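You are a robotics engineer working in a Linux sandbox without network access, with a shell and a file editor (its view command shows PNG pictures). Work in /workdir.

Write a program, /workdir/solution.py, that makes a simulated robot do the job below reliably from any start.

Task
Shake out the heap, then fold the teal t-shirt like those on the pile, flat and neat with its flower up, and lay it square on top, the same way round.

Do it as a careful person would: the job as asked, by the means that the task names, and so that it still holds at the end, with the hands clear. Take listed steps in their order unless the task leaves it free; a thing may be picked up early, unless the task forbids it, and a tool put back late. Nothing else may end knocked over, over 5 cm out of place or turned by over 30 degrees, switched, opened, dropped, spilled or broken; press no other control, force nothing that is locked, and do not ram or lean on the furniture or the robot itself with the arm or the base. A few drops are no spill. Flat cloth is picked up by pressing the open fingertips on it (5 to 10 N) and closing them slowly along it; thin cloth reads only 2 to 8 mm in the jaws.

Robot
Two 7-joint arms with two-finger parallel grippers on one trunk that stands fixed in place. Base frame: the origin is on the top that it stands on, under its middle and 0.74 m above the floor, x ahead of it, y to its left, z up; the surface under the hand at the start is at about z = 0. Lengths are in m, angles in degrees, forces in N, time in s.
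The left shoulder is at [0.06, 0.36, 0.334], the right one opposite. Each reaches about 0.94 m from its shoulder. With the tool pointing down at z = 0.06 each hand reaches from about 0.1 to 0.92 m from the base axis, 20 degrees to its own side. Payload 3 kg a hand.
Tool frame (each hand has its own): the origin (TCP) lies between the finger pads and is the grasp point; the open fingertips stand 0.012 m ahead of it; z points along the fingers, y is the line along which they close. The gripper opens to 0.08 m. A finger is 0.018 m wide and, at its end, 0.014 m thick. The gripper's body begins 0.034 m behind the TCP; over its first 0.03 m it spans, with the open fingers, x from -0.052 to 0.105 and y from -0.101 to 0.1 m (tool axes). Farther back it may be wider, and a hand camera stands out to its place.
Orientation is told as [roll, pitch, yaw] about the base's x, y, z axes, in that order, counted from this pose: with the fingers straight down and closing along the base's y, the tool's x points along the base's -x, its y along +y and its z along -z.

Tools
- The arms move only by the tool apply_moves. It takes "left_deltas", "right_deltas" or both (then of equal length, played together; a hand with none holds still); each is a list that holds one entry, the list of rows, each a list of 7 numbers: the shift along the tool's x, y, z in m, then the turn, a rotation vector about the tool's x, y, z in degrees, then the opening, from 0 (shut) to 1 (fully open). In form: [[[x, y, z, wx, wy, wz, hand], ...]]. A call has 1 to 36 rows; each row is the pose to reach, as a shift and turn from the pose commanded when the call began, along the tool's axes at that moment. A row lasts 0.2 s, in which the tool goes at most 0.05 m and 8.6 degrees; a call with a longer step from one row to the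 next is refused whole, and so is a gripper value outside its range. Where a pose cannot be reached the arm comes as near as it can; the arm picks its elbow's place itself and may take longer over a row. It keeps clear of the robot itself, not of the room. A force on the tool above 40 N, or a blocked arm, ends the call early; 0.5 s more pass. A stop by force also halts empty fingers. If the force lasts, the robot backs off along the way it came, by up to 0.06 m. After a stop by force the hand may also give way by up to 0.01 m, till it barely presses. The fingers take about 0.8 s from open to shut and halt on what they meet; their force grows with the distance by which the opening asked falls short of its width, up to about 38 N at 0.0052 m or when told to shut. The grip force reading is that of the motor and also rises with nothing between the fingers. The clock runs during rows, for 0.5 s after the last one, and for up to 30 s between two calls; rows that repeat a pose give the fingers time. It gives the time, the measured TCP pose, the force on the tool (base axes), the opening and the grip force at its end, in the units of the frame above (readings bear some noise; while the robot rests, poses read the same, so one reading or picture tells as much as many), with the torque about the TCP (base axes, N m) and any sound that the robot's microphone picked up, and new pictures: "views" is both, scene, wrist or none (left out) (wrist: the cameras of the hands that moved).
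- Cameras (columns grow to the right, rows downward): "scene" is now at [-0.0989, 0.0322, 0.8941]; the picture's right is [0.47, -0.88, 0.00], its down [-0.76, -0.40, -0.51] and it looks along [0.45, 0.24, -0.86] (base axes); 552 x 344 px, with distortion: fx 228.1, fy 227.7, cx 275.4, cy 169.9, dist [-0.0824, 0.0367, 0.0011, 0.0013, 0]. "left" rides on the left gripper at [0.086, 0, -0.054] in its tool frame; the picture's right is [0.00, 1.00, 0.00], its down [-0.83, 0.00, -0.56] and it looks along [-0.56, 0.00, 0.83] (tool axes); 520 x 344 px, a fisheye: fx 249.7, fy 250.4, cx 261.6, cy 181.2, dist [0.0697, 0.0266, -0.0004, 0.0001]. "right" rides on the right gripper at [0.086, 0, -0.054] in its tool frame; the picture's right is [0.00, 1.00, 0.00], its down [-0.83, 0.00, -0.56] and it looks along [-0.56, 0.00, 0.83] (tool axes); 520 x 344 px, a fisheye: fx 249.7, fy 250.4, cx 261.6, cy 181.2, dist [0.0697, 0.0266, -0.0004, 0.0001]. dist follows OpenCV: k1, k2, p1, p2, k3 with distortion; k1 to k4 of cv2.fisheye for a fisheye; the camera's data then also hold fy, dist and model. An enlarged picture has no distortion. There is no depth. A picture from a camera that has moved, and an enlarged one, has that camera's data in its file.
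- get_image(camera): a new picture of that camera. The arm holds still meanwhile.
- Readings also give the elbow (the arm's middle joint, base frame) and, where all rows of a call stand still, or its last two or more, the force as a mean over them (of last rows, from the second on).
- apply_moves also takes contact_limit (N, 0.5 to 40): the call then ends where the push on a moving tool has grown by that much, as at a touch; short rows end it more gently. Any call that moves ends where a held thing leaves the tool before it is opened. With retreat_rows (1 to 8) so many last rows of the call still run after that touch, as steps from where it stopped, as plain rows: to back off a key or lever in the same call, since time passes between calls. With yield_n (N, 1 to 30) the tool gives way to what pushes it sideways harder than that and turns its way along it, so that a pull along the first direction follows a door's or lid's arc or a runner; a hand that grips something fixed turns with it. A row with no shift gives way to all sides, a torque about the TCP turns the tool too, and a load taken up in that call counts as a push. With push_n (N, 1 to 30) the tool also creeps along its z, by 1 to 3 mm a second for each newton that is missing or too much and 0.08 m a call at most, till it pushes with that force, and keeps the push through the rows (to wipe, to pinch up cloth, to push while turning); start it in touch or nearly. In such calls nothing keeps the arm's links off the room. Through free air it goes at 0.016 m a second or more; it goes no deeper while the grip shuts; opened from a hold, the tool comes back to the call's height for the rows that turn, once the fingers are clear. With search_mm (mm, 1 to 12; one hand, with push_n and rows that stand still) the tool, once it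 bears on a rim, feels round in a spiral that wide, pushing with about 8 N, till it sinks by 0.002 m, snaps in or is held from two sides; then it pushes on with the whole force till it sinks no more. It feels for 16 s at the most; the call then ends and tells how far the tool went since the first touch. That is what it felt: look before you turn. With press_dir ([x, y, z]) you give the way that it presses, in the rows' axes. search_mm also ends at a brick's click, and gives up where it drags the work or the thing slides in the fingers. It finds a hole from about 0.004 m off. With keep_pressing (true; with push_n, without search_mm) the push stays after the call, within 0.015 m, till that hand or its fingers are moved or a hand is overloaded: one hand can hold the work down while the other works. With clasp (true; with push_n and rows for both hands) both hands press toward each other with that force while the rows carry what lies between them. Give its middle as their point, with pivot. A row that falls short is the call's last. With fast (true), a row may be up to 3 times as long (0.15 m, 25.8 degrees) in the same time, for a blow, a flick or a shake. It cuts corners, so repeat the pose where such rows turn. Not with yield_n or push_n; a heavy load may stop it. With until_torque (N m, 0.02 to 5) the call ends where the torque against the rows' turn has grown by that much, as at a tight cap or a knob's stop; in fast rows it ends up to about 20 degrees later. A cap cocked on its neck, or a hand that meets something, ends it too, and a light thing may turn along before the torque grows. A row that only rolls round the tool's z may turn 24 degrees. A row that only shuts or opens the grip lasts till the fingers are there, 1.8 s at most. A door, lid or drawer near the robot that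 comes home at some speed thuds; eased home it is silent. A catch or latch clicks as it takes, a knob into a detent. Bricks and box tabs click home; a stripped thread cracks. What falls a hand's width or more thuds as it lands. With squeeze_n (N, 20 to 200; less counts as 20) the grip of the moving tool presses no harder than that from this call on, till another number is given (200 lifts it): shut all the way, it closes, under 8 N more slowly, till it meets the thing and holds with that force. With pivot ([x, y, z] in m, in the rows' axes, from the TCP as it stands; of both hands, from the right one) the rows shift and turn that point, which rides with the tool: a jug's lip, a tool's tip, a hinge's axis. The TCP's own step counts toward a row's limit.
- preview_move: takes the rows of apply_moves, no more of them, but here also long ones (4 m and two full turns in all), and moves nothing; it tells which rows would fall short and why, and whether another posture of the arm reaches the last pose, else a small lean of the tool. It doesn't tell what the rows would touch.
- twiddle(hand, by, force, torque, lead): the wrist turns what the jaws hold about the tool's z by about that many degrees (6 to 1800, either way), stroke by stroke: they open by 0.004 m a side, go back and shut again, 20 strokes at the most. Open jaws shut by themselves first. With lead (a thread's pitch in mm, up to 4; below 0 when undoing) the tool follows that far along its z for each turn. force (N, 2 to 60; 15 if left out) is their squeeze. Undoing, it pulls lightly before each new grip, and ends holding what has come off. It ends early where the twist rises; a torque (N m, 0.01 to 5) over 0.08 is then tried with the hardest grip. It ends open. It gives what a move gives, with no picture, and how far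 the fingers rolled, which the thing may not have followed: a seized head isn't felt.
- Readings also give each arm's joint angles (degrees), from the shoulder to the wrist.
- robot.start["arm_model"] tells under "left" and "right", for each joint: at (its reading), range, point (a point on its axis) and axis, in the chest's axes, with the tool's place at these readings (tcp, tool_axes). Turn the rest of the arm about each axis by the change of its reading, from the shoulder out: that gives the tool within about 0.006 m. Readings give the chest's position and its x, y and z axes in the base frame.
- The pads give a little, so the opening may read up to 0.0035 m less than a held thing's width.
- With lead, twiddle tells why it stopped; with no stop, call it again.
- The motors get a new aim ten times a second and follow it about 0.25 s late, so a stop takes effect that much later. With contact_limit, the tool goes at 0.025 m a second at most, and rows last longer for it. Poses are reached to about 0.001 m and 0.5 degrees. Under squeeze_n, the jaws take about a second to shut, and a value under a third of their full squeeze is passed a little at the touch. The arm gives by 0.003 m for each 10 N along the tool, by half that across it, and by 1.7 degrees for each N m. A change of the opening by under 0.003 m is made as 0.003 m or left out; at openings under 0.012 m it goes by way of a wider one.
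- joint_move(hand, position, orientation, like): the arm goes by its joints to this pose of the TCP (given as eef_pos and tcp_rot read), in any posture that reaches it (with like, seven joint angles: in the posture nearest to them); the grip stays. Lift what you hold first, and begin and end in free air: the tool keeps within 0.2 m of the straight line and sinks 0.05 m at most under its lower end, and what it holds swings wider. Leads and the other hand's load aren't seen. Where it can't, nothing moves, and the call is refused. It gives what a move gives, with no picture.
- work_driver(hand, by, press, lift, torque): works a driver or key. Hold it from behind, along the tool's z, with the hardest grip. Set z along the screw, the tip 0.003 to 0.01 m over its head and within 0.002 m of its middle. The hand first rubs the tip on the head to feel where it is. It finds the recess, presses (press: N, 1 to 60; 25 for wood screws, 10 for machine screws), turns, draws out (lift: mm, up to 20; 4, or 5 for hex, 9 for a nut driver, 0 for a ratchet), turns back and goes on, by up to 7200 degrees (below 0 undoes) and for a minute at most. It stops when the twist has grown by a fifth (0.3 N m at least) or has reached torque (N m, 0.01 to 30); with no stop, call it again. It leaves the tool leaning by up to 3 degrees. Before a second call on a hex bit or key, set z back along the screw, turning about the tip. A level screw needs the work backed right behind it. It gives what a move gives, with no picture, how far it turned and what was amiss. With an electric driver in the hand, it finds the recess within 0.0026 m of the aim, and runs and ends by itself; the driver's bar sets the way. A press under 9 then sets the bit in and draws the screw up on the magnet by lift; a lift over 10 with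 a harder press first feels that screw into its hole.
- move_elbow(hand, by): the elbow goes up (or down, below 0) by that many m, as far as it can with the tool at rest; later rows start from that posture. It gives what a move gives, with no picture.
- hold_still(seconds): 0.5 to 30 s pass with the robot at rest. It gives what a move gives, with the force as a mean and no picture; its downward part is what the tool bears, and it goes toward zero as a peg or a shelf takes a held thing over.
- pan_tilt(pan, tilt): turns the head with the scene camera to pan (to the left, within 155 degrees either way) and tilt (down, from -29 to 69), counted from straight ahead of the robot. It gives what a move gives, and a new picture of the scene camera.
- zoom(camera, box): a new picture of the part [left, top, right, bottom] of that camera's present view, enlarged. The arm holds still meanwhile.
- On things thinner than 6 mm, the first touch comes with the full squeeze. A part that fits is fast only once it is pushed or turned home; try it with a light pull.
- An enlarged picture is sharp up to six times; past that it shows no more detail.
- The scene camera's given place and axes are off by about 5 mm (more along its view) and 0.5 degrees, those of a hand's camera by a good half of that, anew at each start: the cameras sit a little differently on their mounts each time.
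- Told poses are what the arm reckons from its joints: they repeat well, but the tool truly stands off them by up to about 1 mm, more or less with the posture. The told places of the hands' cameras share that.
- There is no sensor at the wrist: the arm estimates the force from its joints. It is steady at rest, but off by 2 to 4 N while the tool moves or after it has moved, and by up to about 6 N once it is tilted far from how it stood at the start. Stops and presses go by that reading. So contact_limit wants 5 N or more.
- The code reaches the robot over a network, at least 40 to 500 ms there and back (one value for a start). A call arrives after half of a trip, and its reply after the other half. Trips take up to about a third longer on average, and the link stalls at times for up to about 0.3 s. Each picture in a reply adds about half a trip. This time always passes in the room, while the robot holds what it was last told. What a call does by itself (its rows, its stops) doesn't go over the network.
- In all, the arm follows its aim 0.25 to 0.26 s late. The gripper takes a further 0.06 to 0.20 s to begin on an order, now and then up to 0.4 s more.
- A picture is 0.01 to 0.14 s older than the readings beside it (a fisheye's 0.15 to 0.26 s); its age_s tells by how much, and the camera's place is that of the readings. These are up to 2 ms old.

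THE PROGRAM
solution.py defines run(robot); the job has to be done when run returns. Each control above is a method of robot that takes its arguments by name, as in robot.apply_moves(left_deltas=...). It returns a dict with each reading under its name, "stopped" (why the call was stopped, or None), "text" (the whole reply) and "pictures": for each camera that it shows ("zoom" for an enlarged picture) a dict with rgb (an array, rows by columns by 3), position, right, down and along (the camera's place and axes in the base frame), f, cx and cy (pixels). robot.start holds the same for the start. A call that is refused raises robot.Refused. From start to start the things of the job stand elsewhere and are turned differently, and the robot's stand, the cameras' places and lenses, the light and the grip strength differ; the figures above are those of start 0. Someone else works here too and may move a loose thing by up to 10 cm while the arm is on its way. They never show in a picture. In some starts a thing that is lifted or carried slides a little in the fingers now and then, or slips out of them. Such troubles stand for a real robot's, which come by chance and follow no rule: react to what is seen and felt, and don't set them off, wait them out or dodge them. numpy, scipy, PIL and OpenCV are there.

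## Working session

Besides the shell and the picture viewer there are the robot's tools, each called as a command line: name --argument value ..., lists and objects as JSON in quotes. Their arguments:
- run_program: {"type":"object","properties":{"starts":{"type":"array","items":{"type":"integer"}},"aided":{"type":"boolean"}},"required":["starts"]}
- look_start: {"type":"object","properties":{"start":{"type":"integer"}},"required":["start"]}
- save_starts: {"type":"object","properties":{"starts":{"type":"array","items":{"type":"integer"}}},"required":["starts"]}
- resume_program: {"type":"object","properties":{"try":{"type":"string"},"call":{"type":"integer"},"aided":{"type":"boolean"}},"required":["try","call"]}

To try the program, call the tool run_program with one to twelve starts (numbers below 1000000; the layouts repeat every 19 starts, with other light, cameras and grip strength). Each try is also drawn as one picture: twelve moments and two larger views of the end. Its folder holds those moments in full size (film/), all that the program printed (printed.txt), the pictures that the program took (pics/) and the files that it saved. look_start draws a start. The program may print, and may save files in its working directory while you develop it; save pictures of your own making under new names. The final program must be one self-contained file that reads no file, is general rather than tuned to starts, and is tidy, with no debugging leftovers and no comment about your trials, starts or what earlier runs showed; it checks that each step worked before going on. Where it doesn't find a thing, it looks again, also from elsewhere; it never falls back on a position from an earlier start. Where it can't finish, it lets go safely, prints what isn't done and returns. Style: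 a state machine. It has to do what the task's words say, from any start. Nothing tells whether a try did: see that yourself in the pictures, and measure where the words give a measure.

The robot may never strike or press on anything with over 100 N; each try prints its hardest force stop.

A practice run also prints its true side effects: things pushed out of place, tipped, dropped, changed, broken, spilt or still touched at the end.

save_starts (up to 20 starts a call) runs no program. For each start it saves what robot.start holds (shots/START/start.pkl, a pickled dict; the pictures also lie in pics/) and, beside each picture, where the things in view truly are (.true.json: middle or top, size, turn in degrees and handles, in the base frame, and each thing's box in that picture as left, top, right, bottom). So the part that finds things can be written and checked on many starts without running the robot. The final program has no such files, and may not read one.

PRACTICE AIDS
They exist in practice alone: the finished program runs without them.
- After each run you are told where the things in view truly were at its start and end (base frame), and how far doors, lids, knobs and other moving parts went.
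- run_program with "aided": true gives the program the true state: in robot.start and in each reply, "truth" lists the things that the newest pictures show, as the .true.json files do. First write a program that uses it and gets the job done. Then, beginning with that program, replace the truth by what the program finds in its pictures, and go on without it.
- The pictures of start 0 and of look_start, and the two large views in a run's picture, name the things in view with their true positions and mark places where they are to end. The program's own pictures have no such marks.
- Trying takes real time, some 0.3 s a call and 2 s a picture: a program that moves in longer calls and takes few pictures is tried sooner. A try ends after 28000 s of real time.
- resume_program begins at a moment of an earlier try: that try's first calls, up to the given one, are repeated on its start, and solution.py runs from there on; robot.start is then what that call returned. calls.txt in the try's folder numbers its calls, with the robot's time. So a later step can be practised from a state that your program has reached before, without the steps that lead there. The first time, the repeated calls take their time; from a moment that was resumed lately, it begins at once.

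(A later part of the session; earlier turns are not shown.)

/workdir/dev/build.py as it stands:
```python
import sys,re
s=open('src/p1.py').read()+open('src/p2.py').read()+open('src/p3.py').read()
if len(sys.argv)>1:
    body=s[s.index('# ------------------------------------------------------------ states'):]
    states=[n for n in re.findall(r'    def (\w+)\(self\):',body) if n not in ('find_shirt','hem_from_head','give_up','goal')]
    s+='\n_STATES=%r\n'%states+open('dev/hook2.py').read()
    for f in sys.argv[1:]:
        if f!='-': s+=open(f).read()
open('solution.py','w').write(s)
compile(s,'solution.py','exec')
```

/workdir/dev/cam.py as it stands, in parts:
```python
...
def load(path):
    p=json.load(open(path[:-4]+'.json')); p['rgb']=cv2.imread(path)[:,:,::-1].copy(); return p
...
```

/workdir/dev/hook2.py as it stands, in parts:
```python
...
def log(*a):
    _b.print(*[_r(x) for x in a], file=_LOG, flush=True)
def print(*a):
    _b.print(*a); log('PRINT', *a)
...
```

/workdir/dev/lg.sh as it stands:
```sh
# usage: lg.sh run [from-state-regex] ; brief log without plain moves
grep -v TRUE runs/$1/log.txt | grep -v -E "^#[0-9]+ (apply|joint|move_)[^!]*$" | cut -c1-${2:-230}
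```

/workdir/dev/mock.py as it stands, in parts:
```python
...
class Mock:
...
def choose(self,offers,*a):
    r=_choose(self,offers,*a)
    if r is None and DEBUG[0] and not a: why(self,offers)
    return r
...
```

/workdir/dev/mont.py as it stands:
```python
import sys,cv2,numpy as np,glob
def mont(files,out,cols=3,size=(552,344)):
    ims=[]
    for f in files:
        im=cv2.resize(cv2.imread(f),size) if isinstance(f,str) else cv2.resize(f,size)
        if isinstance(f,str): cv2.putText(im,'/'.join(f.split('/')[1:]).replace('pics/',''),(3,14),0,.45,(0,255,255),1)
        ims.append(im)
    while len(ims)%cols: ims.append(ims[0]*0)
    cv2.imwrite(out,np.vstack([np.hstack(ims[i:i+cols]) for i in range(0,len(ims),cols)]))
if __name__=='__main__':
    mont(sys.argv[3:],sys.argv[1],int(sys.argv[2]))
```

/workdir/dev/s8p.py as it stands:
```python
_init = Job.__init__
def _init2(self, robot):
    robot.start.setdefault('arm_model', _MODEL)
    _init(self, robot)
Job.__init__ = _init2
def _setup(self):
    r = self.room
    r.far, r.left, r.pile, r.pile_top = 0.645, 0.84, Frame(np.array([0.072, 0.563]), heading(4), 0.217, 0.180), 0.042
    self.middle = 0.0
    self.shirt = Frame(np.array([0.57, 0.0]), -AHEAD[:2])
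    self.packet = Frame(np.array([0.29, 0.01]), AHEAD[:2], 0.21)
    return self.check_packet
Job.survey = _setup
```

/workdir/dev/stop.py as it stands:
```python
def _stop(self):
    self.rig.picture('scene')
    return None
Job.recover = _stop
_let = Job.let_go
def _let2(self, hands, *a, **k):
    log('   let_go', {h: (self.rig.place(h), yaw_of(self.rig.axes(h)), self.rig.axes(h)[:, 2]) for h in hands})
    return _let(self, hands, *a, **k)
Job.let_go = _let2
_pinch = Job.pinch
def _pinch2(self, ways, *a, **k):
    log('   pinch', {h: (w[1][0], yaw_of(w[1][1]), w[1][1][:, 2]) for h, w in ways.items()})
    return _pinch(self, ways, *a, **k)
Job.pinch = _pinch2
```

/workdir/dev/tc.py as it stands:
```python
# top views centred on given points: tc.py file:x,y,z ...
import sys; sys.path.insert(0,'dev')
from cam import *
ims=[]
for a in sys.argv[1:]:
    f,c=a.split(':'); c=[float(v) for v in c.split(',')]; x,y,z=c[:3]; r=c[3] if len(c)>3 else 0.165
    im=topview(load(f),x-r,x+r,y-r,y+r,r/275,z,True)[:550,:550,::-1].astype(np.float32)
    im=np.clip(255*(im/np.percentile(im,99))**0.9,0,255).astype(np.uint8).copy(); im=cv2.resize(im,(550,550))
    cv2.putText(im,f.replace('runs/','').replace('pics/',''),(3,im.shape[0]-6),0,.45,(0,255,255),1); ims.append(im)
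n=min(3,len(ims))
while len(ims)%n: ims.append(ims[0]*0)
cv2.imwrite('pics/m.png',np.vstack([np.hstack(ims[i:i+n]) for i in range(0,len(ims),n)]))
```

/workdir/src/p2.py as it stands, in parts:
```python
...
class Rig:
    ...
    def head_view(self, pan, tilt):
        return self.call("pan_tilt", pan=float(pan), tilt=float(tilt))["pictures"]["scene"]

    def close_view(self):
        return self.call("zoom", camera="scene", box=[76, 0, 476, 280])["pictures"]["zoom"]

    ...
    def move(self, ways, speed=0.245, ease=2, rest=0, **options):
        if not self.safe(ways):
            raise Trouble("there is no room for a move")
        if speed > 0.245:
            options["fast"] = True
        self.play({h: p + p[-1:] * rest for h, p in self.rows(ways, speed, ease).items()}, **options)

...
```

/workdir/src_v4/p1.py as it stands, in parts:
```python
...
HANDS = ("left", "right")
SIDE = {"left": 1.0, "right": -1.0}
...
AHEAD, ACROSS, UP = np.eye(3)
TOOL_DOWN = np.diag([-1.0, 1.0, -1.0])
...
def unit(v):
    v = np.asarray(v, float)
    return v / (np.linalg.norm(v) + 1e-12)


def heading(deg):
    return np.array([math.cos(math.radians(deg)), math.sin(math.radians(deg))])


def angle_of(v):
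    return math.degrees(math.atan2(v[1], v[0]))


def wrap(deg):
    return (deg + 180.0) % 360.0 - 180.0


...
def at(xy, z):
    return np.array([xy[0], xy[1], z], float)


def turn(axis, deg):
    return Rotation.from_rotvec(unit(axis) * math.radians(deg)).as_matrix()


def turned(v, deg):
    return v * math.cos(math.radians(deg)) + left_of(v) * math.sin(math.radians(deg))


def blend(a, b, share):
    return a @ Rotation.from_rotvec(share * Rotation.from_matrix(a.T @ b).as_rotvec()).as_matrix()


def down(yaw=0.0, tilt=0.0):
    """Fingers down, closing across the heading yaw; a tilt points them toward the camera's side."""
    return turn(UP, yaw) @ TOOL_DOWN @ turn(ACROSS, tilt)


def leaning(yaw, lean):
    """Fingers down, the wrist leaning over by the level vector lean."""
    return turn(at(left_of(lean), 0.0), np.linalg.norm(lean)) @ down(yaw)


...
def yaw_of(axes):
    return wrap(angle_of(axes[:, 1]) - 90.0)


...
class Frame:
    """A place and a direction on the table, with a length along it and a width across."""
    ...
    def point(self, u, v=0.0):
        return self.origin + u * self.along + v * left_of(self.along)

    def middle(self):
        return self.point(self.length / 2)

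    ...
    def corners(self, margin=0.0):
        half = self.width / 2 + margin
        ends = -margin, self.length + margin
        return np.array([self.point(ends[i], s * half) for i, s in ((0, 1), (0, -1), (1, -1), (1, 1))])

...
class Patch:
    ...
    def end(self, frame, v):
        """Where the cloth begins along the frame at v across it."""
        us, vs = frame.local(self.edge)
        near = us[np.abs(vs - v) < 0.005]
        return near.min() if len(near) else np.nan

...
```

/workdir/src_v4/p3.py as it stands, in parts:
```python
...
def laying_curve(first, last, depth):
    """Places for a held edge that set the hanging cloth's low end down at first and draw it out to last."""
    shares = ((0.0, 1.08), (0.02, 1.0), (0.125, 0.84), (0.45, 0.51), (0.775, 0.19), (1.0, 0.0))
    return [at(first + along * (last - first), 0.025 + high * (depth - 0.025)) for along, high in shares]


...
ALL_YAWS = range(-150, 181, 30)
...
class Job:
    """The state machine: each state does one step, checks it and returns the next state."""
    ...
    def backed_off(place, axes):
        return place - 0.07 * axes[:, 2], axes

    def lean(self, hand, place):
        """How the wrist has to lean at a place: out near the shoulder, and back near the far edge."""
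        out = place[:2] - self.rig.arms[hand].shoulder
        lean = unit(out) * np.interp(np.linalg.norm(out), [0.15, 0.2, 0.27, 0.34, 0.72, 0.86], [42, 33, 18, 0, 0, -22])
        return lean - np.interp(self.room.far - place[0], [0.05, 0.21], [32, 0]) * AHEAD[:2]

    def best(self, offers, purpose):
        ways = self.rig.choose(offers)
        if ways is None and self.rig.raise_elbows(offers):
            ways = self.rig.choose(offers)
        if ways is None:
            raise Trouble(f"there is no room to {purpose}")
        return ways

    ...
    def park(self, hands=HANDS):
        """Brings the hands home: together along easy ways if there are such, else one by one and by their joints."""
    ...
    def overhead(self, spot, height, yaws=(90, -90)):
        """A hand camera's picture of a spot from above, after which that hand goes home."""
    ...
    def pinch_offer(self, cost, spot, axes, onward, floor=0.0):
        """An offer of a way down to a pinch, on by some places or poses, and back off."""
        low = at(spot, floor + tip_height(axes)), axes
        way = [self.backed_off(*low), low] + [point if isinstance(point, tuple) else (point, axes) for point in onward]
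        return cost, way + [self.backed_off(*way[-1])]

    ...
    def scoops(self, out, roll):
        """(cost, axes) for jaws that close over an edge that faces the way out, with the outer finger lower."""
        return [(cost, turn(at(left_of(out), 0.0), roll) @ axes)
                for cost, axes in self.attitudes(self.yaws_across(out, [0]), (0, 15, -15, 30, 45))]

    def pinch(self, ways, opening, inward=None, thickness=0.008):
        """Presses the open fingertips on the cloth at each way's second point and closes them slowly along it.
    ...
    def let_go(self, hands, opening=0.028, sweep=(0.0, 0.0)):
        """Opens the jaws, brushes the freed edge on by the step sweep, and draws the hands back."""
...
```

View /workdir/pics/m.png

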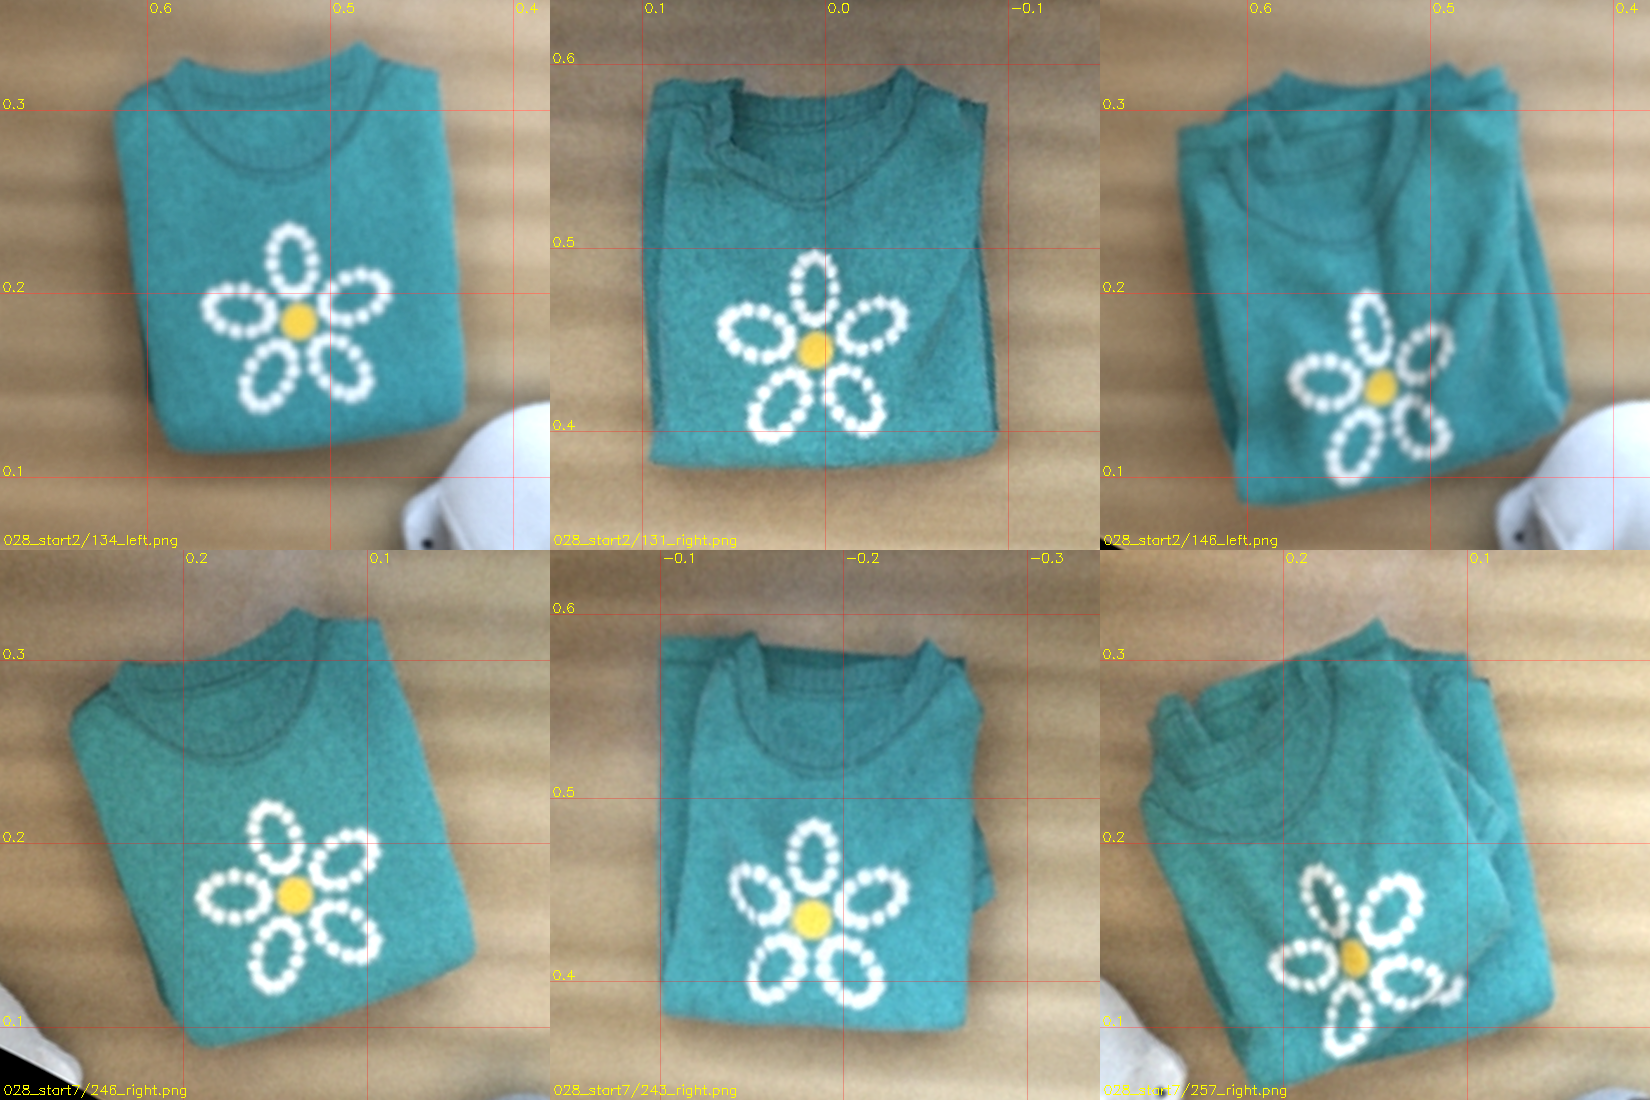

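```bash
cd /workdir; nproc; (OMP_NUM_THREADS=1 python3 dev/k8.py 0 1 2 3 4 5 6 7 8 9 > /tmp/a.txt 2>&1 & OMP_NUM_THREADS=1 python3 dev/k8.py 10 11 12 13 14 15 16 17 18 > /tmp/b.txt 2>&1; wait); cat /tmp/a.txt /tmp/b.txt; cat shots/7/pics/000_scene.true.json | head -c 2500
```

```text
2
0 0.745 [0.16 0.56] -17 [('fold', 0.16, [(-108, [-0.24, -0.24, -0.94]), (85, [-0.54, 0.54, -0.64])])]
1 0.745 [0.25 0.51] -12 [('fold', 0.08, [(-104, [-0.24, -0.24, -0.94]), (83, [-0.41, 0.41, -0.82])])]
2 0.745 [0.23 0.52] 6 [('fold', 0.08, [(-85, [-0.0, -0.57, -0.82]), (101, [-0.41, 0.41, -0.82])])]
3 0.745 [0.18 0.56] -10 [('fold', 0.12, [(-102, [-0.24, -0.24, -0.94]), (118, [-0.54, 0.54, -0.64])])]
4 0.645 [0.12 0.57] -10 [('fold', 0.2, [(-102, [-0.24, -0.24, -0.94]), (92, [-0.54, 0.54, -0.64])])]
5 0.745 [0.26 0.55] 15 []
6 0.745 [0.19 0.17] -7 [('fold', 0.08, [(-99, [-0.57, 0.0, -0.82]), (82, [0.34, -0.0, -0.94])])]
7 0.745 [0.2  0.15] 18 [('fold', 0.04, [(112, [-0.57, 0.0, -0.82]), (102, [0.0, 0.77, -0.64])])]
8 0.645 [0.18 0.57] 4 []
9 0.745 [0.22 0.2 ] -17 [('fold', 0.08, [(-116, [-0.54, -0.54, -0.64]), (73, [0.0, 0.0, -1.0])])]
10 0.745 [0.22 0.14] -21 [('fold', 0.04, [(87, [-0.54, -0.54, -0.64]), (69, [0.0, 0.0, -1.0])])]
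11 0.745 [0.25 0.52] -7 [('fold', 0.08, [(-99, [-0.24, -0.24, -0.94]), (89, [-0.41, 0.41, -0.82])])]
12 0.745 [0.25 0.17] 6 [('fold', 0, [(97, [-0.57, 0.0, -0.82]), (94, [0.0, 0.77, -0.64])])]
13 0.745 [0.18 0.56] -5 [('fold', 0.12, [(-97, [-0.24, -0.24, -0.94]), (98, [-0.54, 0.54, -0.64])])]
14 0.745 [0.23 0.15] -2 [('fold', 0, [(88, [-0.57, 0.0, -0.82]), (68, [0.0, 0.77, -0.64])])]
15 0.645 [0.11 0.57] -31 []
16 0.745 [0.22 0.12] -6 [('fold', 0, [(118, [-0.57, 0.0, -0.82]), (82, [0.24, 0.24, -0.94])])]
17 0.645 [0.16 0.57] -8 []
18 0.745 [0.25 0.51] -17 [('fold', 0.08, [(-106, [-0.0, -0.34, -0.94]), (78, [-0.41, 0.41, -0.82])])]
{"time_s": 0.0, "things": [{"name": "teal t-shirt", "centre": [0.212, -0.191, 0.032], "corners": [[0.111, -0.14, 0.004], [0.26, -0.308, 0.008], [0.311, -0.235, 0.002], [0.141, -0.091, 0.004]], "top_z": 0.111, "own_corners": [[0.133, -0.195, 0.001], [0.205, -0.186, 0.001], [0.262, -0.289, 0.001], [0.157, -0.114, 0.001]], "lies_open": 0.2, "neck": [0.296, -0.213, 0.005], "box": [206, 172, 254, 239]}]}
```

```bash
cd /workdir; for r in 024 025 026 027; do echo $r; ls runs/${r}_start8/pics | grep png | tail -5 | tr '\n' ' '; grep TRUE runs/${r}_start8/log.txt | tail -1 | cut -c1-260; done; ls runs/028_start2 runs/028_start2/film; tail -5 runs/028_start2/calls.txt; cat dev/w1.py | head -50
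```

```text
024
025
122_right.png 130_left.png 133_left.png 145_left.png 147_scene.png #51 TRUE {"corners":[[0.054,0.638,0.06],[0.115,0.482,0.059],[0.31,0.561,0.058],[0.235,0.718,0.03]],"top_z":0.079,"own_corners":[[0.237,0.65,0.051],[0.266,0.566,0.056],[0.215,0.596,0.047],[0.202,0.646,0.053]],"lies_open":0.28,"neck":[0.272,0.631,0.027]}
026
114_left.png 120_left.png 120_right.png 128_left.png 130_scene.png #36 TRUE {"corners":[[0.288,-0.085,0.01],[0.487,-0.09,0.002],[0.493,0.104,0.01],[0.305,0.112,0.019]],"top_z":0.039,"own_corners":[[0.479,0.026,0.009],[0.48,-0.03,0.012],[0.409,0.01,0.004],[0.42,0.044,0.009]],"lies_open":0.29,"neck":[0.493,-0.003,0.005]}
027
159_right.png 161_right.png 163_right.png 165_right.png 173_scene.png #41 TRUE {"corners":[[0.072,0.652,0.06],[0.076,0.462,0.048],[0.276,0.464,0.032],[0.25,0.674,0.042]],"top_z":0.071,"own_corners":[[0.264,0.583,0.05],[0.271,0.522,0.051],[0.197,0.561,0.046],[0.2,0.602,0.051]],"lies_open":0.29,"neck":[0.271,0.566,0.054]}
runs/028_start2:
calls.txt
film
film.png
log.txt
pics
printed.txt
solution.py

runs/028_start2/film:
00_0s.png
01_11s.png
02_25s.png
03_45s.png
04_65s.png
05_84s.png
06_107s.png
07_130s.png
08_154s.png
09_194s.png
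10_230s.png
11_251s.png
116 247.5 s apply_moves
117 249.2 s apply_moves
118 249.4 s get_image
119 251.2 s apply_moves
120 251.3 s get_image
def _viewpoint(spot, height, axes):
    sight = axes @ turn(ACROSS, -22)[:, 2]
    return spot + sight * height / sight[2] - axes @ HAND_CAMERA, axes, 1.0
_move = Rig.move
def _move2(self, ways, speed=0.245, **k):
    if speed != 0.12:
        return _move(self, ways, speed, **k)
    (hand, way), = ways.items()
    eye = OTHER[hand]
    log('TRACK', [w[0] for w in way])
    back = -unit(way[-1][0] - way[-2][0])[:2]
    spot = at(self.room.pile.middle() + 0.14 * back, 0.03)
    placed = False
    for i, point in enumerate(way):
        _move(self, {hand: [point]}, speed, ease=1)
        if not placed and np.linalg.norm(point[0] - way[-1][0]) < 0.33:
            offers = []
            for off, slant, yaw in itertools.product((0, -25, -50), (30, 42), ALL_YAWS):
                axes = leaning(0.0, slant * turned(back, off)) @ TOOL_DOWN @ down(yaw, 22)
                offers.append((abs(off) + 0.3 * slant, [_viewpoint(spot, 0.33, axes)]))
            w = self.choose({eye: offers, hand: [(0, [point] + way[i + 1:])]})
            log('OBSERVER', w and w[eye][0][:2])
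            if w:
                _move(self, {eye: w[eye]}, 0.4, rest=1); placed = True
        self.picture(eye if placed else 'scene')
    _move(self, {eye: [(self.place(eye) - 0.15 * ACROSS,)]}, 0.4)
Rig.move = _move2ls: cannot access 'runs/024_start8/pics': No such file or directory
```

```bash
cd /workdir; ls runs/027_start8/pics | grep png | tr '\n' ' '; grep -E "TRACK|OBSERVER|pinch|let_go" runs/027_start8/log.txt | cut -c1-600; python3 - <<'E'
import glob,json
for f in sorted(glob.glob('runs/027_start8/pics/*_right.json'))[-10:]: print(f, json.load(open(f)).get('position'))
E
```

```text
132_left.png 135_left.png 142_scene.png 144_scene.png 146_scene.png 148_scene.png 150_scene.png 152_scene.png 154_scene.png 157_right.png 159_right.png 161_right.png 163_right.png 165_right.png 173_scene.png    pinch {'left': [[0.318, 0.096, 0.019], 21.273, [-0.192, -0.219, -0.957]]}
TRACK [[0.318, 0.096, 0.028], [0.319, 0.184, 0.03], [0.355, 0.258, 0.03], [0.399, 0.313, 0.03], [0.429, 0.363, 0.03], [0.439, 0.415, 0.03], [0.42, 0.47, 0.03], [0.364, 0.516, 0.057], [0.283, 0.542, 0.082], [0.196, 0.557, 0.082], [0.142, 0.602, 0.082], [0.087, 0.646, 0.082]]
OBSERVER [[0.436, 0.348, 0.338], [[0.815, -0.532, -0.23], [-0.473, -0.84, 0.265], [-0.334, -0.107, -0.936]]]
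   let_go {'left': [[0.087, 0.646, 0.082], 28.985, [-0.175, -0.352, -0.92]]}
runs/027_start8/pics/157_right.json [0.5207, 0.2931, 0.3597]
runs/027_start8/pics/159_right.json [0.5204, 0.2933, 0.3593]
runs/027_start8/pics/161_right.json [0.5206, 0.2932, 0.3592]
runs/027_start8/pics/163_right.json [0.5206, 0.2932, 0.3592]
runs/027_start8/pics/165_right.json [0.5205, 0.2933, 0.3592]
```

```bash
cd /workdir; P=runs/027_start8/pics; python3 dev/tc.py $P/157_right.png:0.32,0.42,0.03,0.22 $P/159_right.png:0.3,0.45,0.03,0.22 $P/161_right.png:0.28,0.48,0.04,0.22 $P/163_right.png:0.24,0.52,0.05,0.22 $P/165_right.png:0.2,0.55,0.055,0.22 $P/173_scene.png:0.2,0.55,0.055,0.22
```

```text
(no output)
```

View /workdir/pics/m.png

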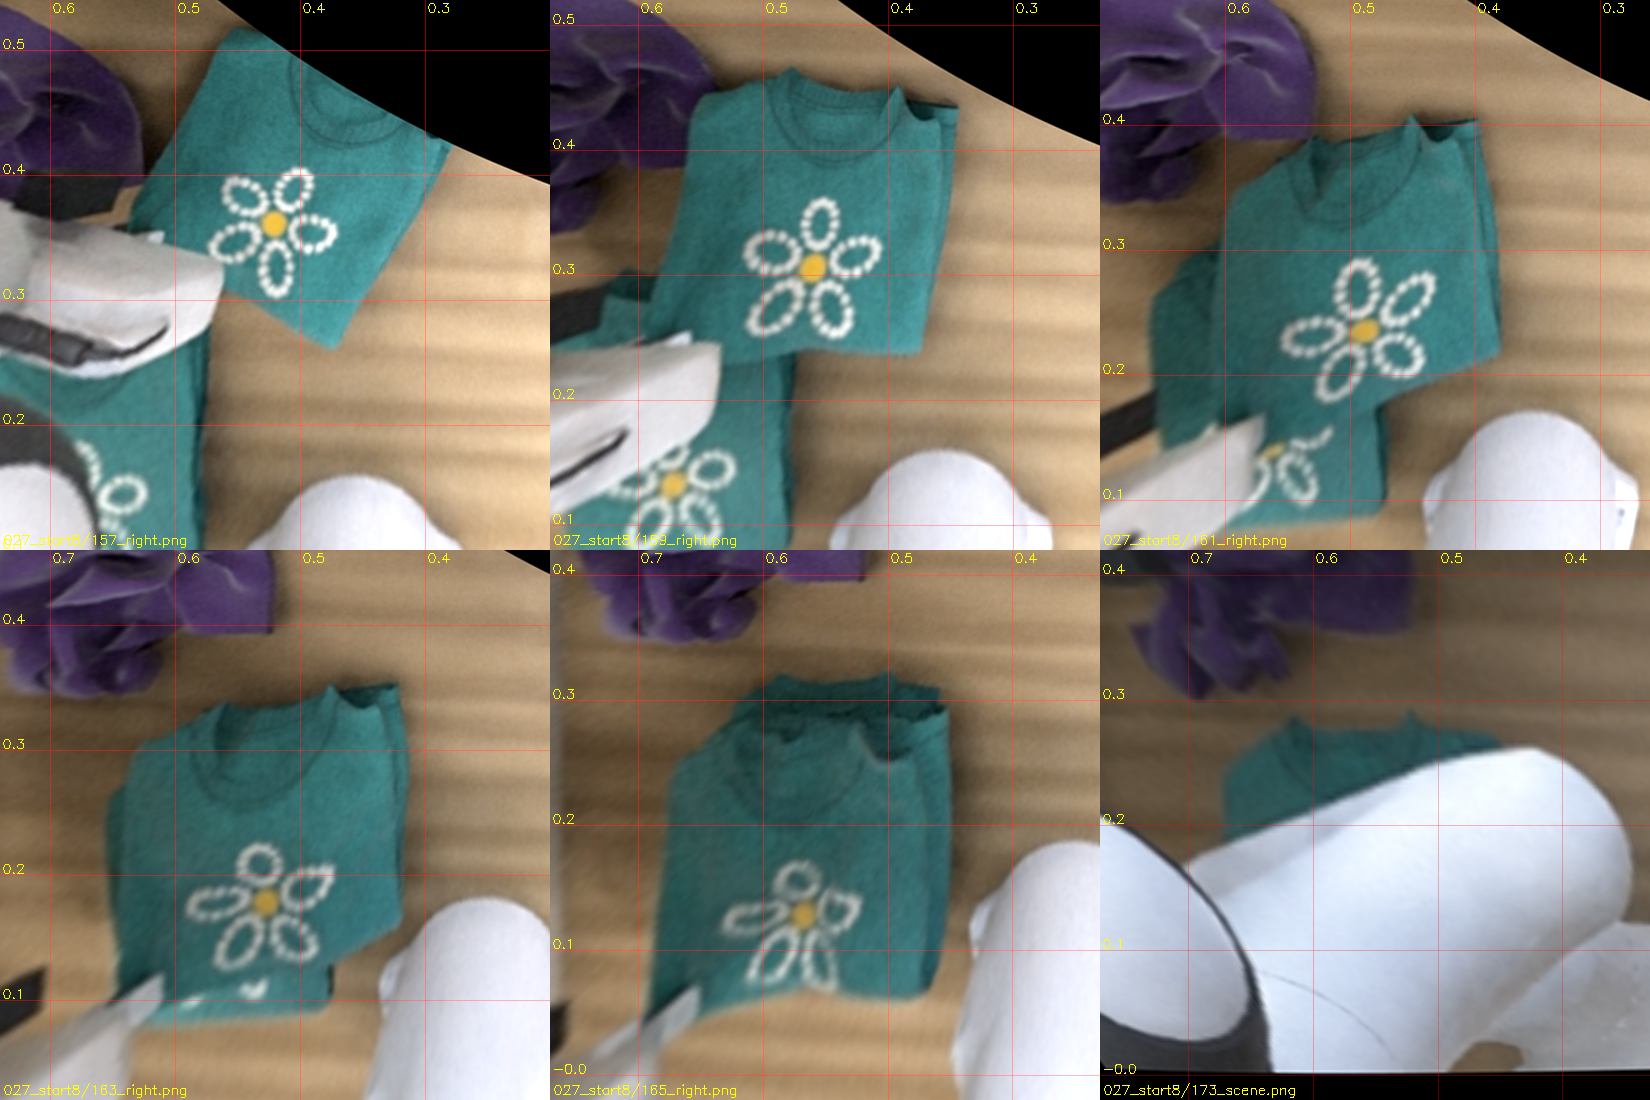

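```bash
cd /workdir; cp -r src src_v5; cat > dev/k9.py <<'E'
import sys
src=open('dev/mock.py').read().split("if __name__")[0]; exec(src)
def test(n):
    m=Mock(n,'F'); job=Job(m); rig=job.rig; r=job.room
    r.far,r.left,r.pile,r.pile_top=m.far,m.left,m.pile,0.042
    job.middle=min(0.0,r.pile.corners()[:,1].min()-0.215); job.park()
    pile=r.pile; out=[]
    def offers_for(h,end,last):
        o=[]
        for yaw,size,way in itertools.product(range(-135,181,45),(0,20,35,50),range(0,360,45)):
            if size==0 and way: continue
            ax=leaning(wrap(angle_of(pile.along)+yaw),size*heading(way))
            via=np.array([0.45,(end[1]+job.middle)/2+0.08*SIDE[h],0.28])
            o.append((0.5*size,[(via,blend(down(),ax,0.7)),(at(end+0.2*pile.along,0.27),ax),(at(end,0.07),ax)]+([job.backed_off(at(end,0.07),ax),(),(),()] if last is None else [(),(),(at(last,0.07),ax),job.backed_off(at(last,0.07),ax)])))
        if last is None:
            o=[(c,w[:4]+[(w[3][0]+[0.08,0.1*SIDE[h],0.05],)]) for c,w in o]
        return o
    for vl,vr,k in ((0.07,-0.07,'left'),(0.07,-0.07,'right'),(0.035,-0.07,'left'),(0.035,-0.07,'right'),(0.0,-0.07,'left'),(0.07,-0.03,'right')):
      if m.left>0.6 and (k=='right' or vl<0.03): continue
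      v={'left':vl,'right':vr}; dr=unit(pile.point(0.015,v[k])-pile.middle())
      for d in (0,0.03,0.06,0.09,0.12,0.15,0.18,0.22,0.26):
        w=rig.choose({h:offers_for(h,pile.point(0.015,v[h])-d*dr,pile.point(0.01,v[h]) if h==k else None) for h in HANDS})
        if w:
            out.append((vl,vr,k,d,[(round(yaw_of(w[h][2][1])-angle_of(pile.along)),np.round(w[h][2][1][:,2],2).tolist()) for h in HANDS])); break
    print(n,m.far,np.round(pile.middle(),2),round(angle_of(pile.along)),*out,sep='\n    ' if 0 else ' ',flush=True)
for n in map(int,sys.argv[1:]): test(n)
E
(OMP_NUM_THREADS=1 timeout 550 python3 dev/k9.py 6 7 9 10 0 2 5 8 > /tmp/a.txt 2>&1 & OMP_NUM_THREADS=1 timeout 550 python3 dev/k9.py 12 14 16 15 17 4 1 3 > /tmp/b.txt 2>&1; wait); cat /tmp/a.txt /tmp/b.txt | sed 's/) (0/)\n     (0/g'
```

```text
6 0.745 [0.19 0.17] -7 (0.07, -0.07, 'right', 0.06, [(-32, [-0.77, 0.0, -0.64]), (96, [-0.41, 0.41, -0.82])])
     (0.07, -0.03, 'right', 0.12, [(-92, [-0.57, 0.0, -0.82]), (88, [0.24, 0.24, -0.94])])
7 0.745 [0.2  0.15] 18 (0.07, -0.07, 'left', 0.06, [(-36, [-0.77, 0.0, -0.64]), (54, [0.0, 0.77, -0.64])])
     (0.07, -0.07, 'right', 0, [(-36, [-0.77, 0.0, -0.64]), (84, [0.0, 0.77, -0.64])])
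     (0.035, -0.07, 'left', 0.03, [(-6, [-0.77, 0.0, -0.64]), (54, [0.0, 0.77, -0.64])])
     (0.035, -0.07, 'right', 0, [(-6, [-0.77, 0.0, -0.64]), (54, [0.0, 0.77, -0.64])])
     (0.0, -0.07, 'left', 0.03, [(-89, [-0.34, 0.0, -0.94]), (84, [0.0, 0.77, -0.64])])
9 0.745 [0.22 0.2 ] -17 (0.07, -0.07, 'left', 0, [(-33, [-0.77, 0.0, -0.64]), (90, [0.0, 0.0, -1.0])])
     (0.07, -0.07, 'right', 0, [(-33, [-0.77, 0.0, -0.64]), (89, [0.24, 0.24, -0.94])])
     (0.035, -0.07, 'right', 0.03, [(-144, [-0.77, 0.0, -0.64]), (89, [0.24, 0.24, -0.94])])
     (0.07, -0.03, 'right', 0, [(-33, [-0.77, 0.0, -0.64]), (89, [0.24, 0.24, -0.94])])
10 0.745 [0.22 0.14] -21 (0.07, -0.07, 'left', 0, [(-34, [-0.77, 0.0, -0.64]), (90, [0.0, 0.0, -1.0])])
     (0.07, -0.07, 'right', 0, [(-34, [-0.77, 0.0, -0.64]), (90, [0.0, 0.0, -1.0])])
     (0.035, -0.07, 'left', 0.06, [(37, [-0.77, 0.0, -0.64]), (127, [0.0, 0.77, -0.64])])
     (0.035, -0.07, 'right', 0.06, [(37, [-0.77, 0.0, -0.64]), (89, [0.24, 0.24, -0.94])])
     (0.0, -0.07, 'left', 0.15, [(37, [-0.77, 0.0, -0.64]), (86, [0.41, 0.41, -0.82])])
     (0.07, -0.03, 'right', 0, [(37, [-0.77, 0.0, -0.64]), (89, [0.24, 0.24, -0.94])])
0 0.745 [0.16 0.56] -17 (0.07, -0.07, 'left', 0.22, [(-40, [-0.57, 0.0, -0.82]), (141, [-0.54, 0.54, -0.64])])
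     (0.035, -0.07, 'left', 0.18, [(-94, [-0.41, -0.41, -0.82]), (171, [-0.54, 0.54, -0.64])])
2 0.745 [0.23 0.52] 6 (0.07, -0.07, 'left', 0.12, [(-91, [-0.0, -0.57, -0.82]), (47, [0.0, 0.34, -0.94])])
     (0.035, -0.07, 'left', 0.12, [(-91, [-0.0, -0.57, -0.82]), (50, [0.0, 0.57, -0.82])])
5 0.745 [0.26 0.55] 15
8 0.645 [0.18 0.57] 4 (0.07, -0.07, 'left', 0.18, [(-96, [-0.41, -0.41, -0.82]), (57, [0.0, 0.77, -0.64])])
     (0.035, -0.07, 'left', 0.18, [(-96, [-0.41, -0.41, -0.82]), (122, [0.0, 0.77, -0.64])])
12 0.745 [0.25 0.17] 6 (0.07, -0.07, 'left', 0, [(-2, [-0.77, 0.0, -0.64]), (43, [0.34, -0.0, -0.94])])
     (0.07, -0.07, 'right', 0, [(-2, [-0.77, 0.0, -0.64]), (45, [0.24, 0.24, -0.94])])
     (0.035, -0.07, 'left', 0, [(-2, [-0.77, 0.0, -0.64]), (57, [0.0, 0.77, -0.64])])
     (0.035, -0.07, 'right', 0, [(-2, [-0.77, 0.0, -0.64]), (57, [0.0, 0.77, -0.64])])
     (0.07, -0.03, 'right', 0, [(-2, [-0.77, 0.0, -0.64]), (57, [0.0, 0.77, -0.64])])
14 0.745 [0.23 0.15] -2 (0.07, -0.07, 'left', 0, [(1, [-0.77, 0.0, -0.64]), (43, [0.34, -0.0, -0.94])])
     (0.07, -0.07, 'right', 0, [(1, [-0.77, 0.0, -0.64]), (43, [0.34, -0.0, -0.94])])
     (0.035, -0.07, 'left', 0, [(1, [-0.77, 0.0, -0.64]), (91, [0.0, 0.77, -0.64])])
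     (0.035, -0.07, 'right', 0, [(1, [-0.77, 0.0, -0.64]), (91, [0.0, 0.77, -0.64])])
     (0.0, -0.07, 'left', 0.12, [(-141, [-0.57, 0.0, -0.82]), (45, [0.41, 0.41, -0.82])])
     (0.07, -0.03, 'right', 0, [(-33, [-0.77, 0.0, -0.64]), (91, [0.0, 0.77, -0.64])])
16 0.745 [0.22 0.12] -6 (0.07, -0.07, 'left', 0, [(-32, [-0.77, 0.0, -0.64]), (90, [0.0, 0.0, -1.0])])
     (0.07, -0.07, 'right', 0, [(-32, [-0.77, 0.0, -0.64]), (90, [0.0, 0.0, -1.0])])
     (0.035, -0.07, 'left', 0, [(-140, [-0.57, 0.0, -0.82]), (45, [0.24, 0.24, -0.94])])
     (0.035, -0.07, 'right', 0, [(-91, [-0.57, 0.0, -0.82]), (88, [0.24, 0.24, -0.94])])
     (0.0, -0.07, 'left', 0.18, [(-140, [-0.57, 0.0, -0.82]), (40, [0.57, -0.0, -0.82])])
     (0.07, -0.03, 'right', 0, [(-32, [-0.77, 0.0, -0.64]), (92, [0.0, 0.77, -0.64])])
15 0.645 [0.11 0.57] -31
17 0.645 [0.16 0.57] -8 (0.07, -0.07, 'left', 0.18, [(-95, [-0.41, -0.41, -0.82]), (169, [-0.54, 0.54, -0.64])])
     (0.035, -0.07, 'left', 0.15, [(-95, [-0.41, -0.41, -0.82]), (169, [-0.54, 0.54, -0.64])])
4 0.645 [0.12 0.57] -10 (0.07, -0.07, 'left', 0.22, [(-95, [-0.41, -0.41, -0.82]), (169, [-0.54, 0.54, -0.64])])
     (0.035, -0.07, 'left', 0.22, [(-95, [-0.41, -0.41, -0.82]), (169, [-0.54, 0.54, -0.64])])
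1 0.745 [0.25 0.51] -12 (0.07, -0.07, 'left', 0.09, [(-95, [-0.41, -0.41, -0.82]), (170, [-0.54, 0.54, -0.64])])
     (0.035, -0.07, 'left', 0.09, [(-50, [-0.0, -0.57, -0.82]), (175, [-0.41, 0.41, -0.82])])
3 0.745 [0.18 0.56] -10 (0.07, -0.07, 'left', 0.15, [(-95, [-0.41, -0.41, -0.82]), (169, [-0.54, 0.54, -0.64])])
     (0.035, -0.07, 'left', 0.15, [(-95, [-0.41, -0.41, -0.82]), (169, [-0.54, 0.54, -0.64])])
```

```bash
cd /workdir; cat > dev/x1.py <<'E'
def _tow(self):
    rig, pile, top, packet, goal = self.rig, self.room.pile, self.room.pile_top, self.packet, self.goal()
    spot, end = packet.point(0.014), goal.point(0.012)
    spin = wrap(angle_of(goal.along) - angle_of(packet.along))
    hand = 'left'
    offers = []
    curve = [p + top * UP for p in laying_curve(end + 0.2 * goal.along, end, 0.205)]
    for share, (cost, axes) in itertools.product((0.5, 1.0), self.scoops(-packet.along, 8)):
        onward = [at(spot, 0.035), at(spot + 0.03 * packet.along, 0.13), at(spot + 0.1 * packet.along, 0.28)]
        onward += [(p, leaning(0.0, share * self.lean(hand, p)) @ TOOL_DOWN @ turn(UP, spin) @ axes) for p in [curve[0] + 0.03 * UP] + curve]
        offers.append(self.pinch_offer(cost + 10 * share, spot, axes, onward, 0.004))
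    ways = self.best({hand: offers}, 'carry')
    self.pinch(ways, 0.05, packet.along, 0.016)
    w = ways[hand]
    rig.move({hand: w[2:5]}, speed=0.15, rest=2)
    rig.head_view(10, 55); rig.close_view()
    rig.move({hand: w[5:6]}, speed=0.2, ease=4, rest=3)
    rig.move({hand: w[6:-1]}, speed=0.12)
    self.let_go([hand], 0.035)
    self.overhead(at(goal.middle(), 0.06), 0.38, ALL_YAWS)
    return None
_tow.__name__ = 'tow'
Job.tow = _tow
E
python3 dev/build.py dev/stop.py dev/model.py dev/s8p.py dev/x1.py
```

```text
(no output)
```

resume_program --try "026_start8" --call 99 --aided true

```text
start 8: the program ran to its end; ended at 251 s after 21 calls; force stops 0; side effects: none; picture: runs/029_start8/film.png
truly, at the start (base frame, m): teal t-shirt middle [0.106, 0.091, 0.032], its own corners (two of the hem, then the upper outer ends) [[0.185, 0.095, 0.001], [0.113, 0.086, 0.001], [0.057, 0.189, 0.001], [0.161, 0.014, 0.001]], the middle of its top edge [0.022, 0.113, 0.005], 21% lying open; purple cloth middle [0.417, 0.684, 0.016], its own corners [[0.383, 0.796, 0.001], [0.329, 0.661, 0.013], [0.391, 0.526, 0.022], [0.528, 0.707, 0.001]], 37% lying open; folded teal t-shirt middle [0.181, 0.567, 0.031], turned -86.0 degrees; folded teal t-shirt middle [0.193, 0.573, 0.01], turned -89.0 degrees
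truly, at the end (base frame, m): teal t-shirt middle [0.192, 0.565, 0.064], its own corners (two of the hem, then the upper outer ends) [[0.245, 0.541, 0.043], [0.234, 0.495, 0.043], [0.28, 0.519, 0.044], [0.227, 0.633, 0.047]], the middle of its top edge [0.257, 0.564, 0.064], 24% lying open; window handle middle [0.679, -0.093, 0.587], turned to 0.0 degrees (shut 0.0, open 90.0)
truly, parts that move: window handle turns from 0 (shut) to 90 (open) degrees: 0 at the start, 0 to 0 on the way, 0 at the end
The shirt lies folded on the pile.
```

```bash
cd /workdir; sh dev/lg.sh 029_start8 200; grep TRUE runs/029_start8/log.txt | cut -c1-250 | tail -4; ls runs/029_start8/pics | grep png
```

```text
STATE check_packet after call 0 wall 2
   as_folded ['Frame([0.295, 0.016] -4deg 0.213x0.202)', [0.359, 0.006], 40.228, 0.038]
   as_folded ['Frame([0.072, 0.564] 3deg 0.216x0.180)', [0.138, 0.566], 43.932, 0.035]
   as_folded ['Frame([0.072, 0.564] 3deg 0.216x0.180)', [0.138, 0.566], 43.932, 0.035]
   pinch {'left': [[0.309, 0.016, 0.017], -93.501, [0.139, -0.008, -0.99]]}
   let_go {'left': [[0.086, 0.565, 0.067], -84.301, [0.073, -0.512, -0.856]]}
PRINT The shirt lies folded on the pile.
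#5 TRUE {"corners":[[0.288,-0.085,0.01],[0.487,-0.09,0.002],[0.493,0.104,0.01],[0.305,0.112,0.019]],"top_z":0.039,"own_corners":[[0.479,0.026,0.009],[0.48,-0.03,0.012],[0.409,0.01,0.004],[0.42,0.044,0.009]],"lies_open":0.29,"neck":[0.493,-0.003,0.005
#11 TRUE {"corners":[[0.36,-0.079,0.115],[0.444,-0.079,0.111],[0.493,0.062,0.099],[0.336,0.069,0.142]],"top_z":0.281,"own_corners":[[0.37,0.014,0.024],[0.358,-0.03,0.01],[0.407,-0.04,0.031],[0.37,0.069,0.059]],"lies_open":0.14,"neck":[0.431,0.0,0.083
#12 TRUE {"corners":[[0.332,0.065,0.143],[0.359,-0.081,0.124],[0.441,-0.078,0.11],[0.488,0.064,0.097]],"top_z":0.281,"own_corners":[[0.365,0.014,0.025],[0.352,-0.027,0.011],[0.402,-0.038,0.031],[0.364,0.065,0.06]],"lies_open":0.14,"neck":[0.428,0.003
#20 TRUE {"corners":[[0.11,0.638,0.054],[0.127,0.49,0.059],[0.275,0.475,0.043],[0.269,0.662,0.06]],"top_z":0.101,"own_corners":[[0.245,0.541,0.043],[0.234,0.495,0.043],[0.28,0.519,0.044],[0.227,0.633,0.047]],"lies_open":0.24,"neck":[0.257,0.564,0.064
133_left.png
136_left.png
143_scene.png
144_zoom.png
153_left.png
```

```bash
cd /workdir; P=runs/029_start8/pics; python3 dev/tc.py $P/153_left.png:0.18,0.57,0.06,0.16; python3 dev/mont.py pics/m2.png 2 $P/144_zoom.png pics/m.png
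```

```text
(no output)
```

View /workdir/pics/m2.png

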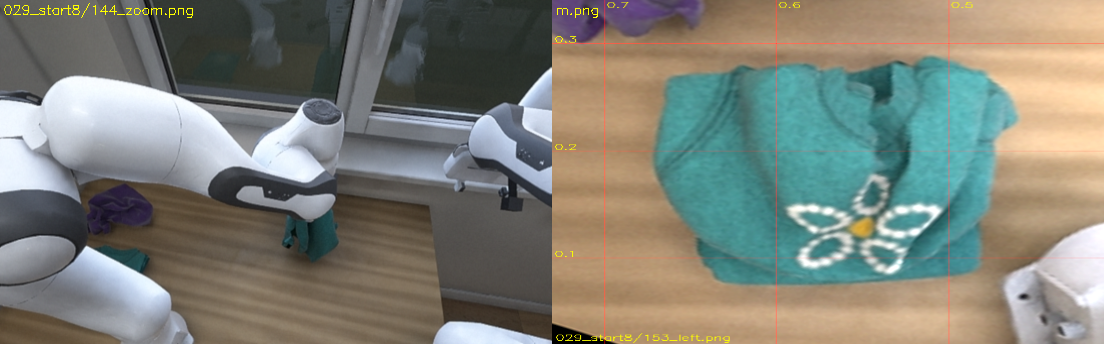

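```bash
cd /workdir; cat > dev/x2.py <<'E'
def _tow(self):
    rig, pile, top, packet = self.rig, self.room.pile, self.room.pile_top, self.packet
    goal = Frame(packet.origin + [0.0, 0.1], heading(10), packet.length, packet.width)
    spin = wrap(angle_of(goal.along) - angle_of(packet.along))
    offers = {h: [] for h in HANDS}
    for hand in HANDS:
        v = SIDE[hand] * (packet.width / 2 - 0.022)
        spot, end = packet.point(0.014, v), goal.point(0.012, v)
        curve = laying_curve(end + 0.2 * goal.along, end, 0.205)
        for skew in (0, 20, 40):
            for cost, axes in self.scoops(turned(-packet.along, -SIDE[hand] * skew), 8):
                onward = [at(spot, 0.035), at(spot + 0.03 * packet.along, 0.13), at(spot + 0.1 * packet.along, 0.27)]
                onward += [(p, turn(UP, spin) @ axes) for p in [curve[0] + 0.04 * UP] + curve]
                offers[hand].append(self.pinch_offer(cost + 0.2 * skew, spot, axes, onward, 0.004))
    ways = self.best(offers, 'carry')
    self.pinch(ways, 0.05, packet.along, 0.016)
    rig.move({h: w[2:5] for h, w in ways.items()}, speed=0.15, rest=2)
    rig.head_view(10, 55); rig.close_view()
    rig.move({h: w[5:6] for h, w in ways.items()}, speed=0.15, ease=4, rest=3)
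    rig.move({h: w[6:-1] for h, w in ways.items()}, speed=0.12)
    self.let_go(HANDS, 0.035)
    log('GOAL', goal)
    self.overhead(at(goal.middle(), 0.02), 0.38, ALL_YAWS)
    return None
_tow.__name__ = 'tow'
Job.tow = _tow
E
python3 dev/build.py dev/stop.py dev/model.py dev/s8p.py dev/x2.py
```

```text
(no output)
```

resume_program --try "026_start8" --call 99 --aided true

```text
start 8: the program ran to its end; ended at 249 s after 20 calls; force stops 0; side effects: none; picture: runs/030_start8/film.png
truly, at the start (base frame, m): teal t-shirt middle [0.106, 0.091, 0.032], its own corners (two of the hem, then the upper outer ends) [[0.185, 0.095, 0.001], [0.113, 0.086, 0.001], [0.057, 0.189, 0.001], [0.161, 0.014, 0.001]], the middle of its top edge [0.022, 0.113, 0.005], 21% lying open; purple cloth middle [0.417, 0.684, 0.016], its own corners [[0.383, 0.796, 0.001], [0.329, 0.661, 0.013], [0.391, 0.526, 0.022], [0.528, 0.707, 0.001]], 37% lying open; folded teal t-shirt middle [0.181, 0.567, 0.031], turned -86.0 degrees; folded teal t-shirt middle [0.193, 0.573, 0.01], turned -89.0 degrees
truly, at the end (base frame, m): teal t-shirt middle [0.385, 0.127, 0.012], its own corners (two of the hem, then the upper outer ends) [[0.485, 0.186, 0.009], [0.499, 0.105, 0.011], [0.418, 0.119, 0.005], [0.423, 0.198, 0.013]], the middle of its top edge [0.483, 0.135, 0.008], 30% lying open; window handle middle [0.679, -0.093, 0.587], turned to 0.0 degrees (shut 0.0, open 90.0)
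truly, parts that move: window handle turns from 0 (shut) to 90 (open) degrees: 0 at the start, 0 to 0 on the way, 0 at the end
The shirt lies folded on the pile.
```

```bash
cd /workdir; R=030_start8; sh dev/lg.sh $R 200; grep TRUE runs/$R/log.txt | cut -c1-250 | tail -4; P=runs/$R/pics; ls $P | grep png; L=$(ls $P/*_left.png $P/*_right.png | sort | tail -1); python3 dev/tc.py $(ls $P/*_left.png $P/*_right.png | sort | head -1):0.4,0.01,0.02,0.16 $L:0.4,0.13,0.02,0.16; cp $P/*zoom.png pics/z.png
```

```text
STATE check_packet after call 0 wall 3
   as_folded ['Frame([0.295, 0.017] -4deg 0.213x0.202)', [0.359, 0.007], 40.246, 0.038]
   as_folded ['Frame([0.072, 0.564] 3deg 0.216x0.179)', [0.138, 0.566], 43.838, 0.035]
   as_folded ['Frame([0.072, 0.564] 3deg 0.216x0.179)', [0.138, 0.566], 43.838, 0.035]
   pinch {'left': [[0.314, 0.095, 0.02], 46.256, [-0.418, -0.579, -0.7]], 'right': [[0.304, -0.062, 0.019], 86.256, [0.117, -0.267, -0.957]]}
   let_go {'left': [[0.293, 0.197, 0.025], 60.0, [-0.268, -0.662, -0.7]], 'right': [[0.321, 0.042, 0.025], 100.0, [0.177, -0.232, -0.957]]}
GOAL Frame([0.295, 0.117] 10deg 0.213x0.202)
PRINT The shirt lies folded on the pile.
#5 TRUE {"corners":[[0.288,-0.085,0.01],[0.487,-0.09,0.002],[0.493,0.104,0.01],[0.305,0.112,0.019]],"top_z":0.039,"own_corners":[[0.479,0.026,0.009],[0.48,-0.03,0.012],[0.409,0.01,0.004],[0.42,0.044,0.009]],"lies_open":0.29,"neck":[0.493,-0.003,0.005
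#11 TRUE {"corners":[[0.4,-0.095,0.267],[0.456,-0.098,0.118],[0.467,0.127,0.116],[0.401,0.094,0.2]],"top_z":0.28,"own_corners":[[0.426,0.045,0.057],[0.417,-0.043,0.069],[0.418,-0.009,0.141],[0.422,0.065,0.127]],"lies_open":0.11,"neck":[0.44,-0.011,0.
#12 TRUE {"corners":[[0.4,-0.095,0.267],[0.457,-0.098,0.119],[0.468,0.127,0.116],[0.402,0.094,0.2]],"top_z":0.28,"own_corners":[[0.428,0.044,0.057],[0.419,-0.044,0.069],[0.419,-0.009,0.142],[0.423,0.065,0.128]],"lies_open":0.11,"neck":[0.441,-0.011,0
#19 TRUE {"corners":[[0.284,0.208,0.02],[0.311,0.011,0.017],[0.505,0.042,0.012],[0.427,0.272,0.011]],"top_z":0.033,"own_corners":[[0.485,0.186,0.009],[0.499,0.105,0.011],[0.418,0.119,0.005],[0.423,0.198,0.013]],"lies_open":0.3,"neck":[0.483,0.135,0.0
133_left.png
136_left.png
143_scene.png
144_zoom.png
152_left.pngls: cannot access 'runs/030_start8/pics/*_right.png': No such file or directory
ls: cannot access 'runs/030_start8/pics/*_right.png': No such file or directory
```

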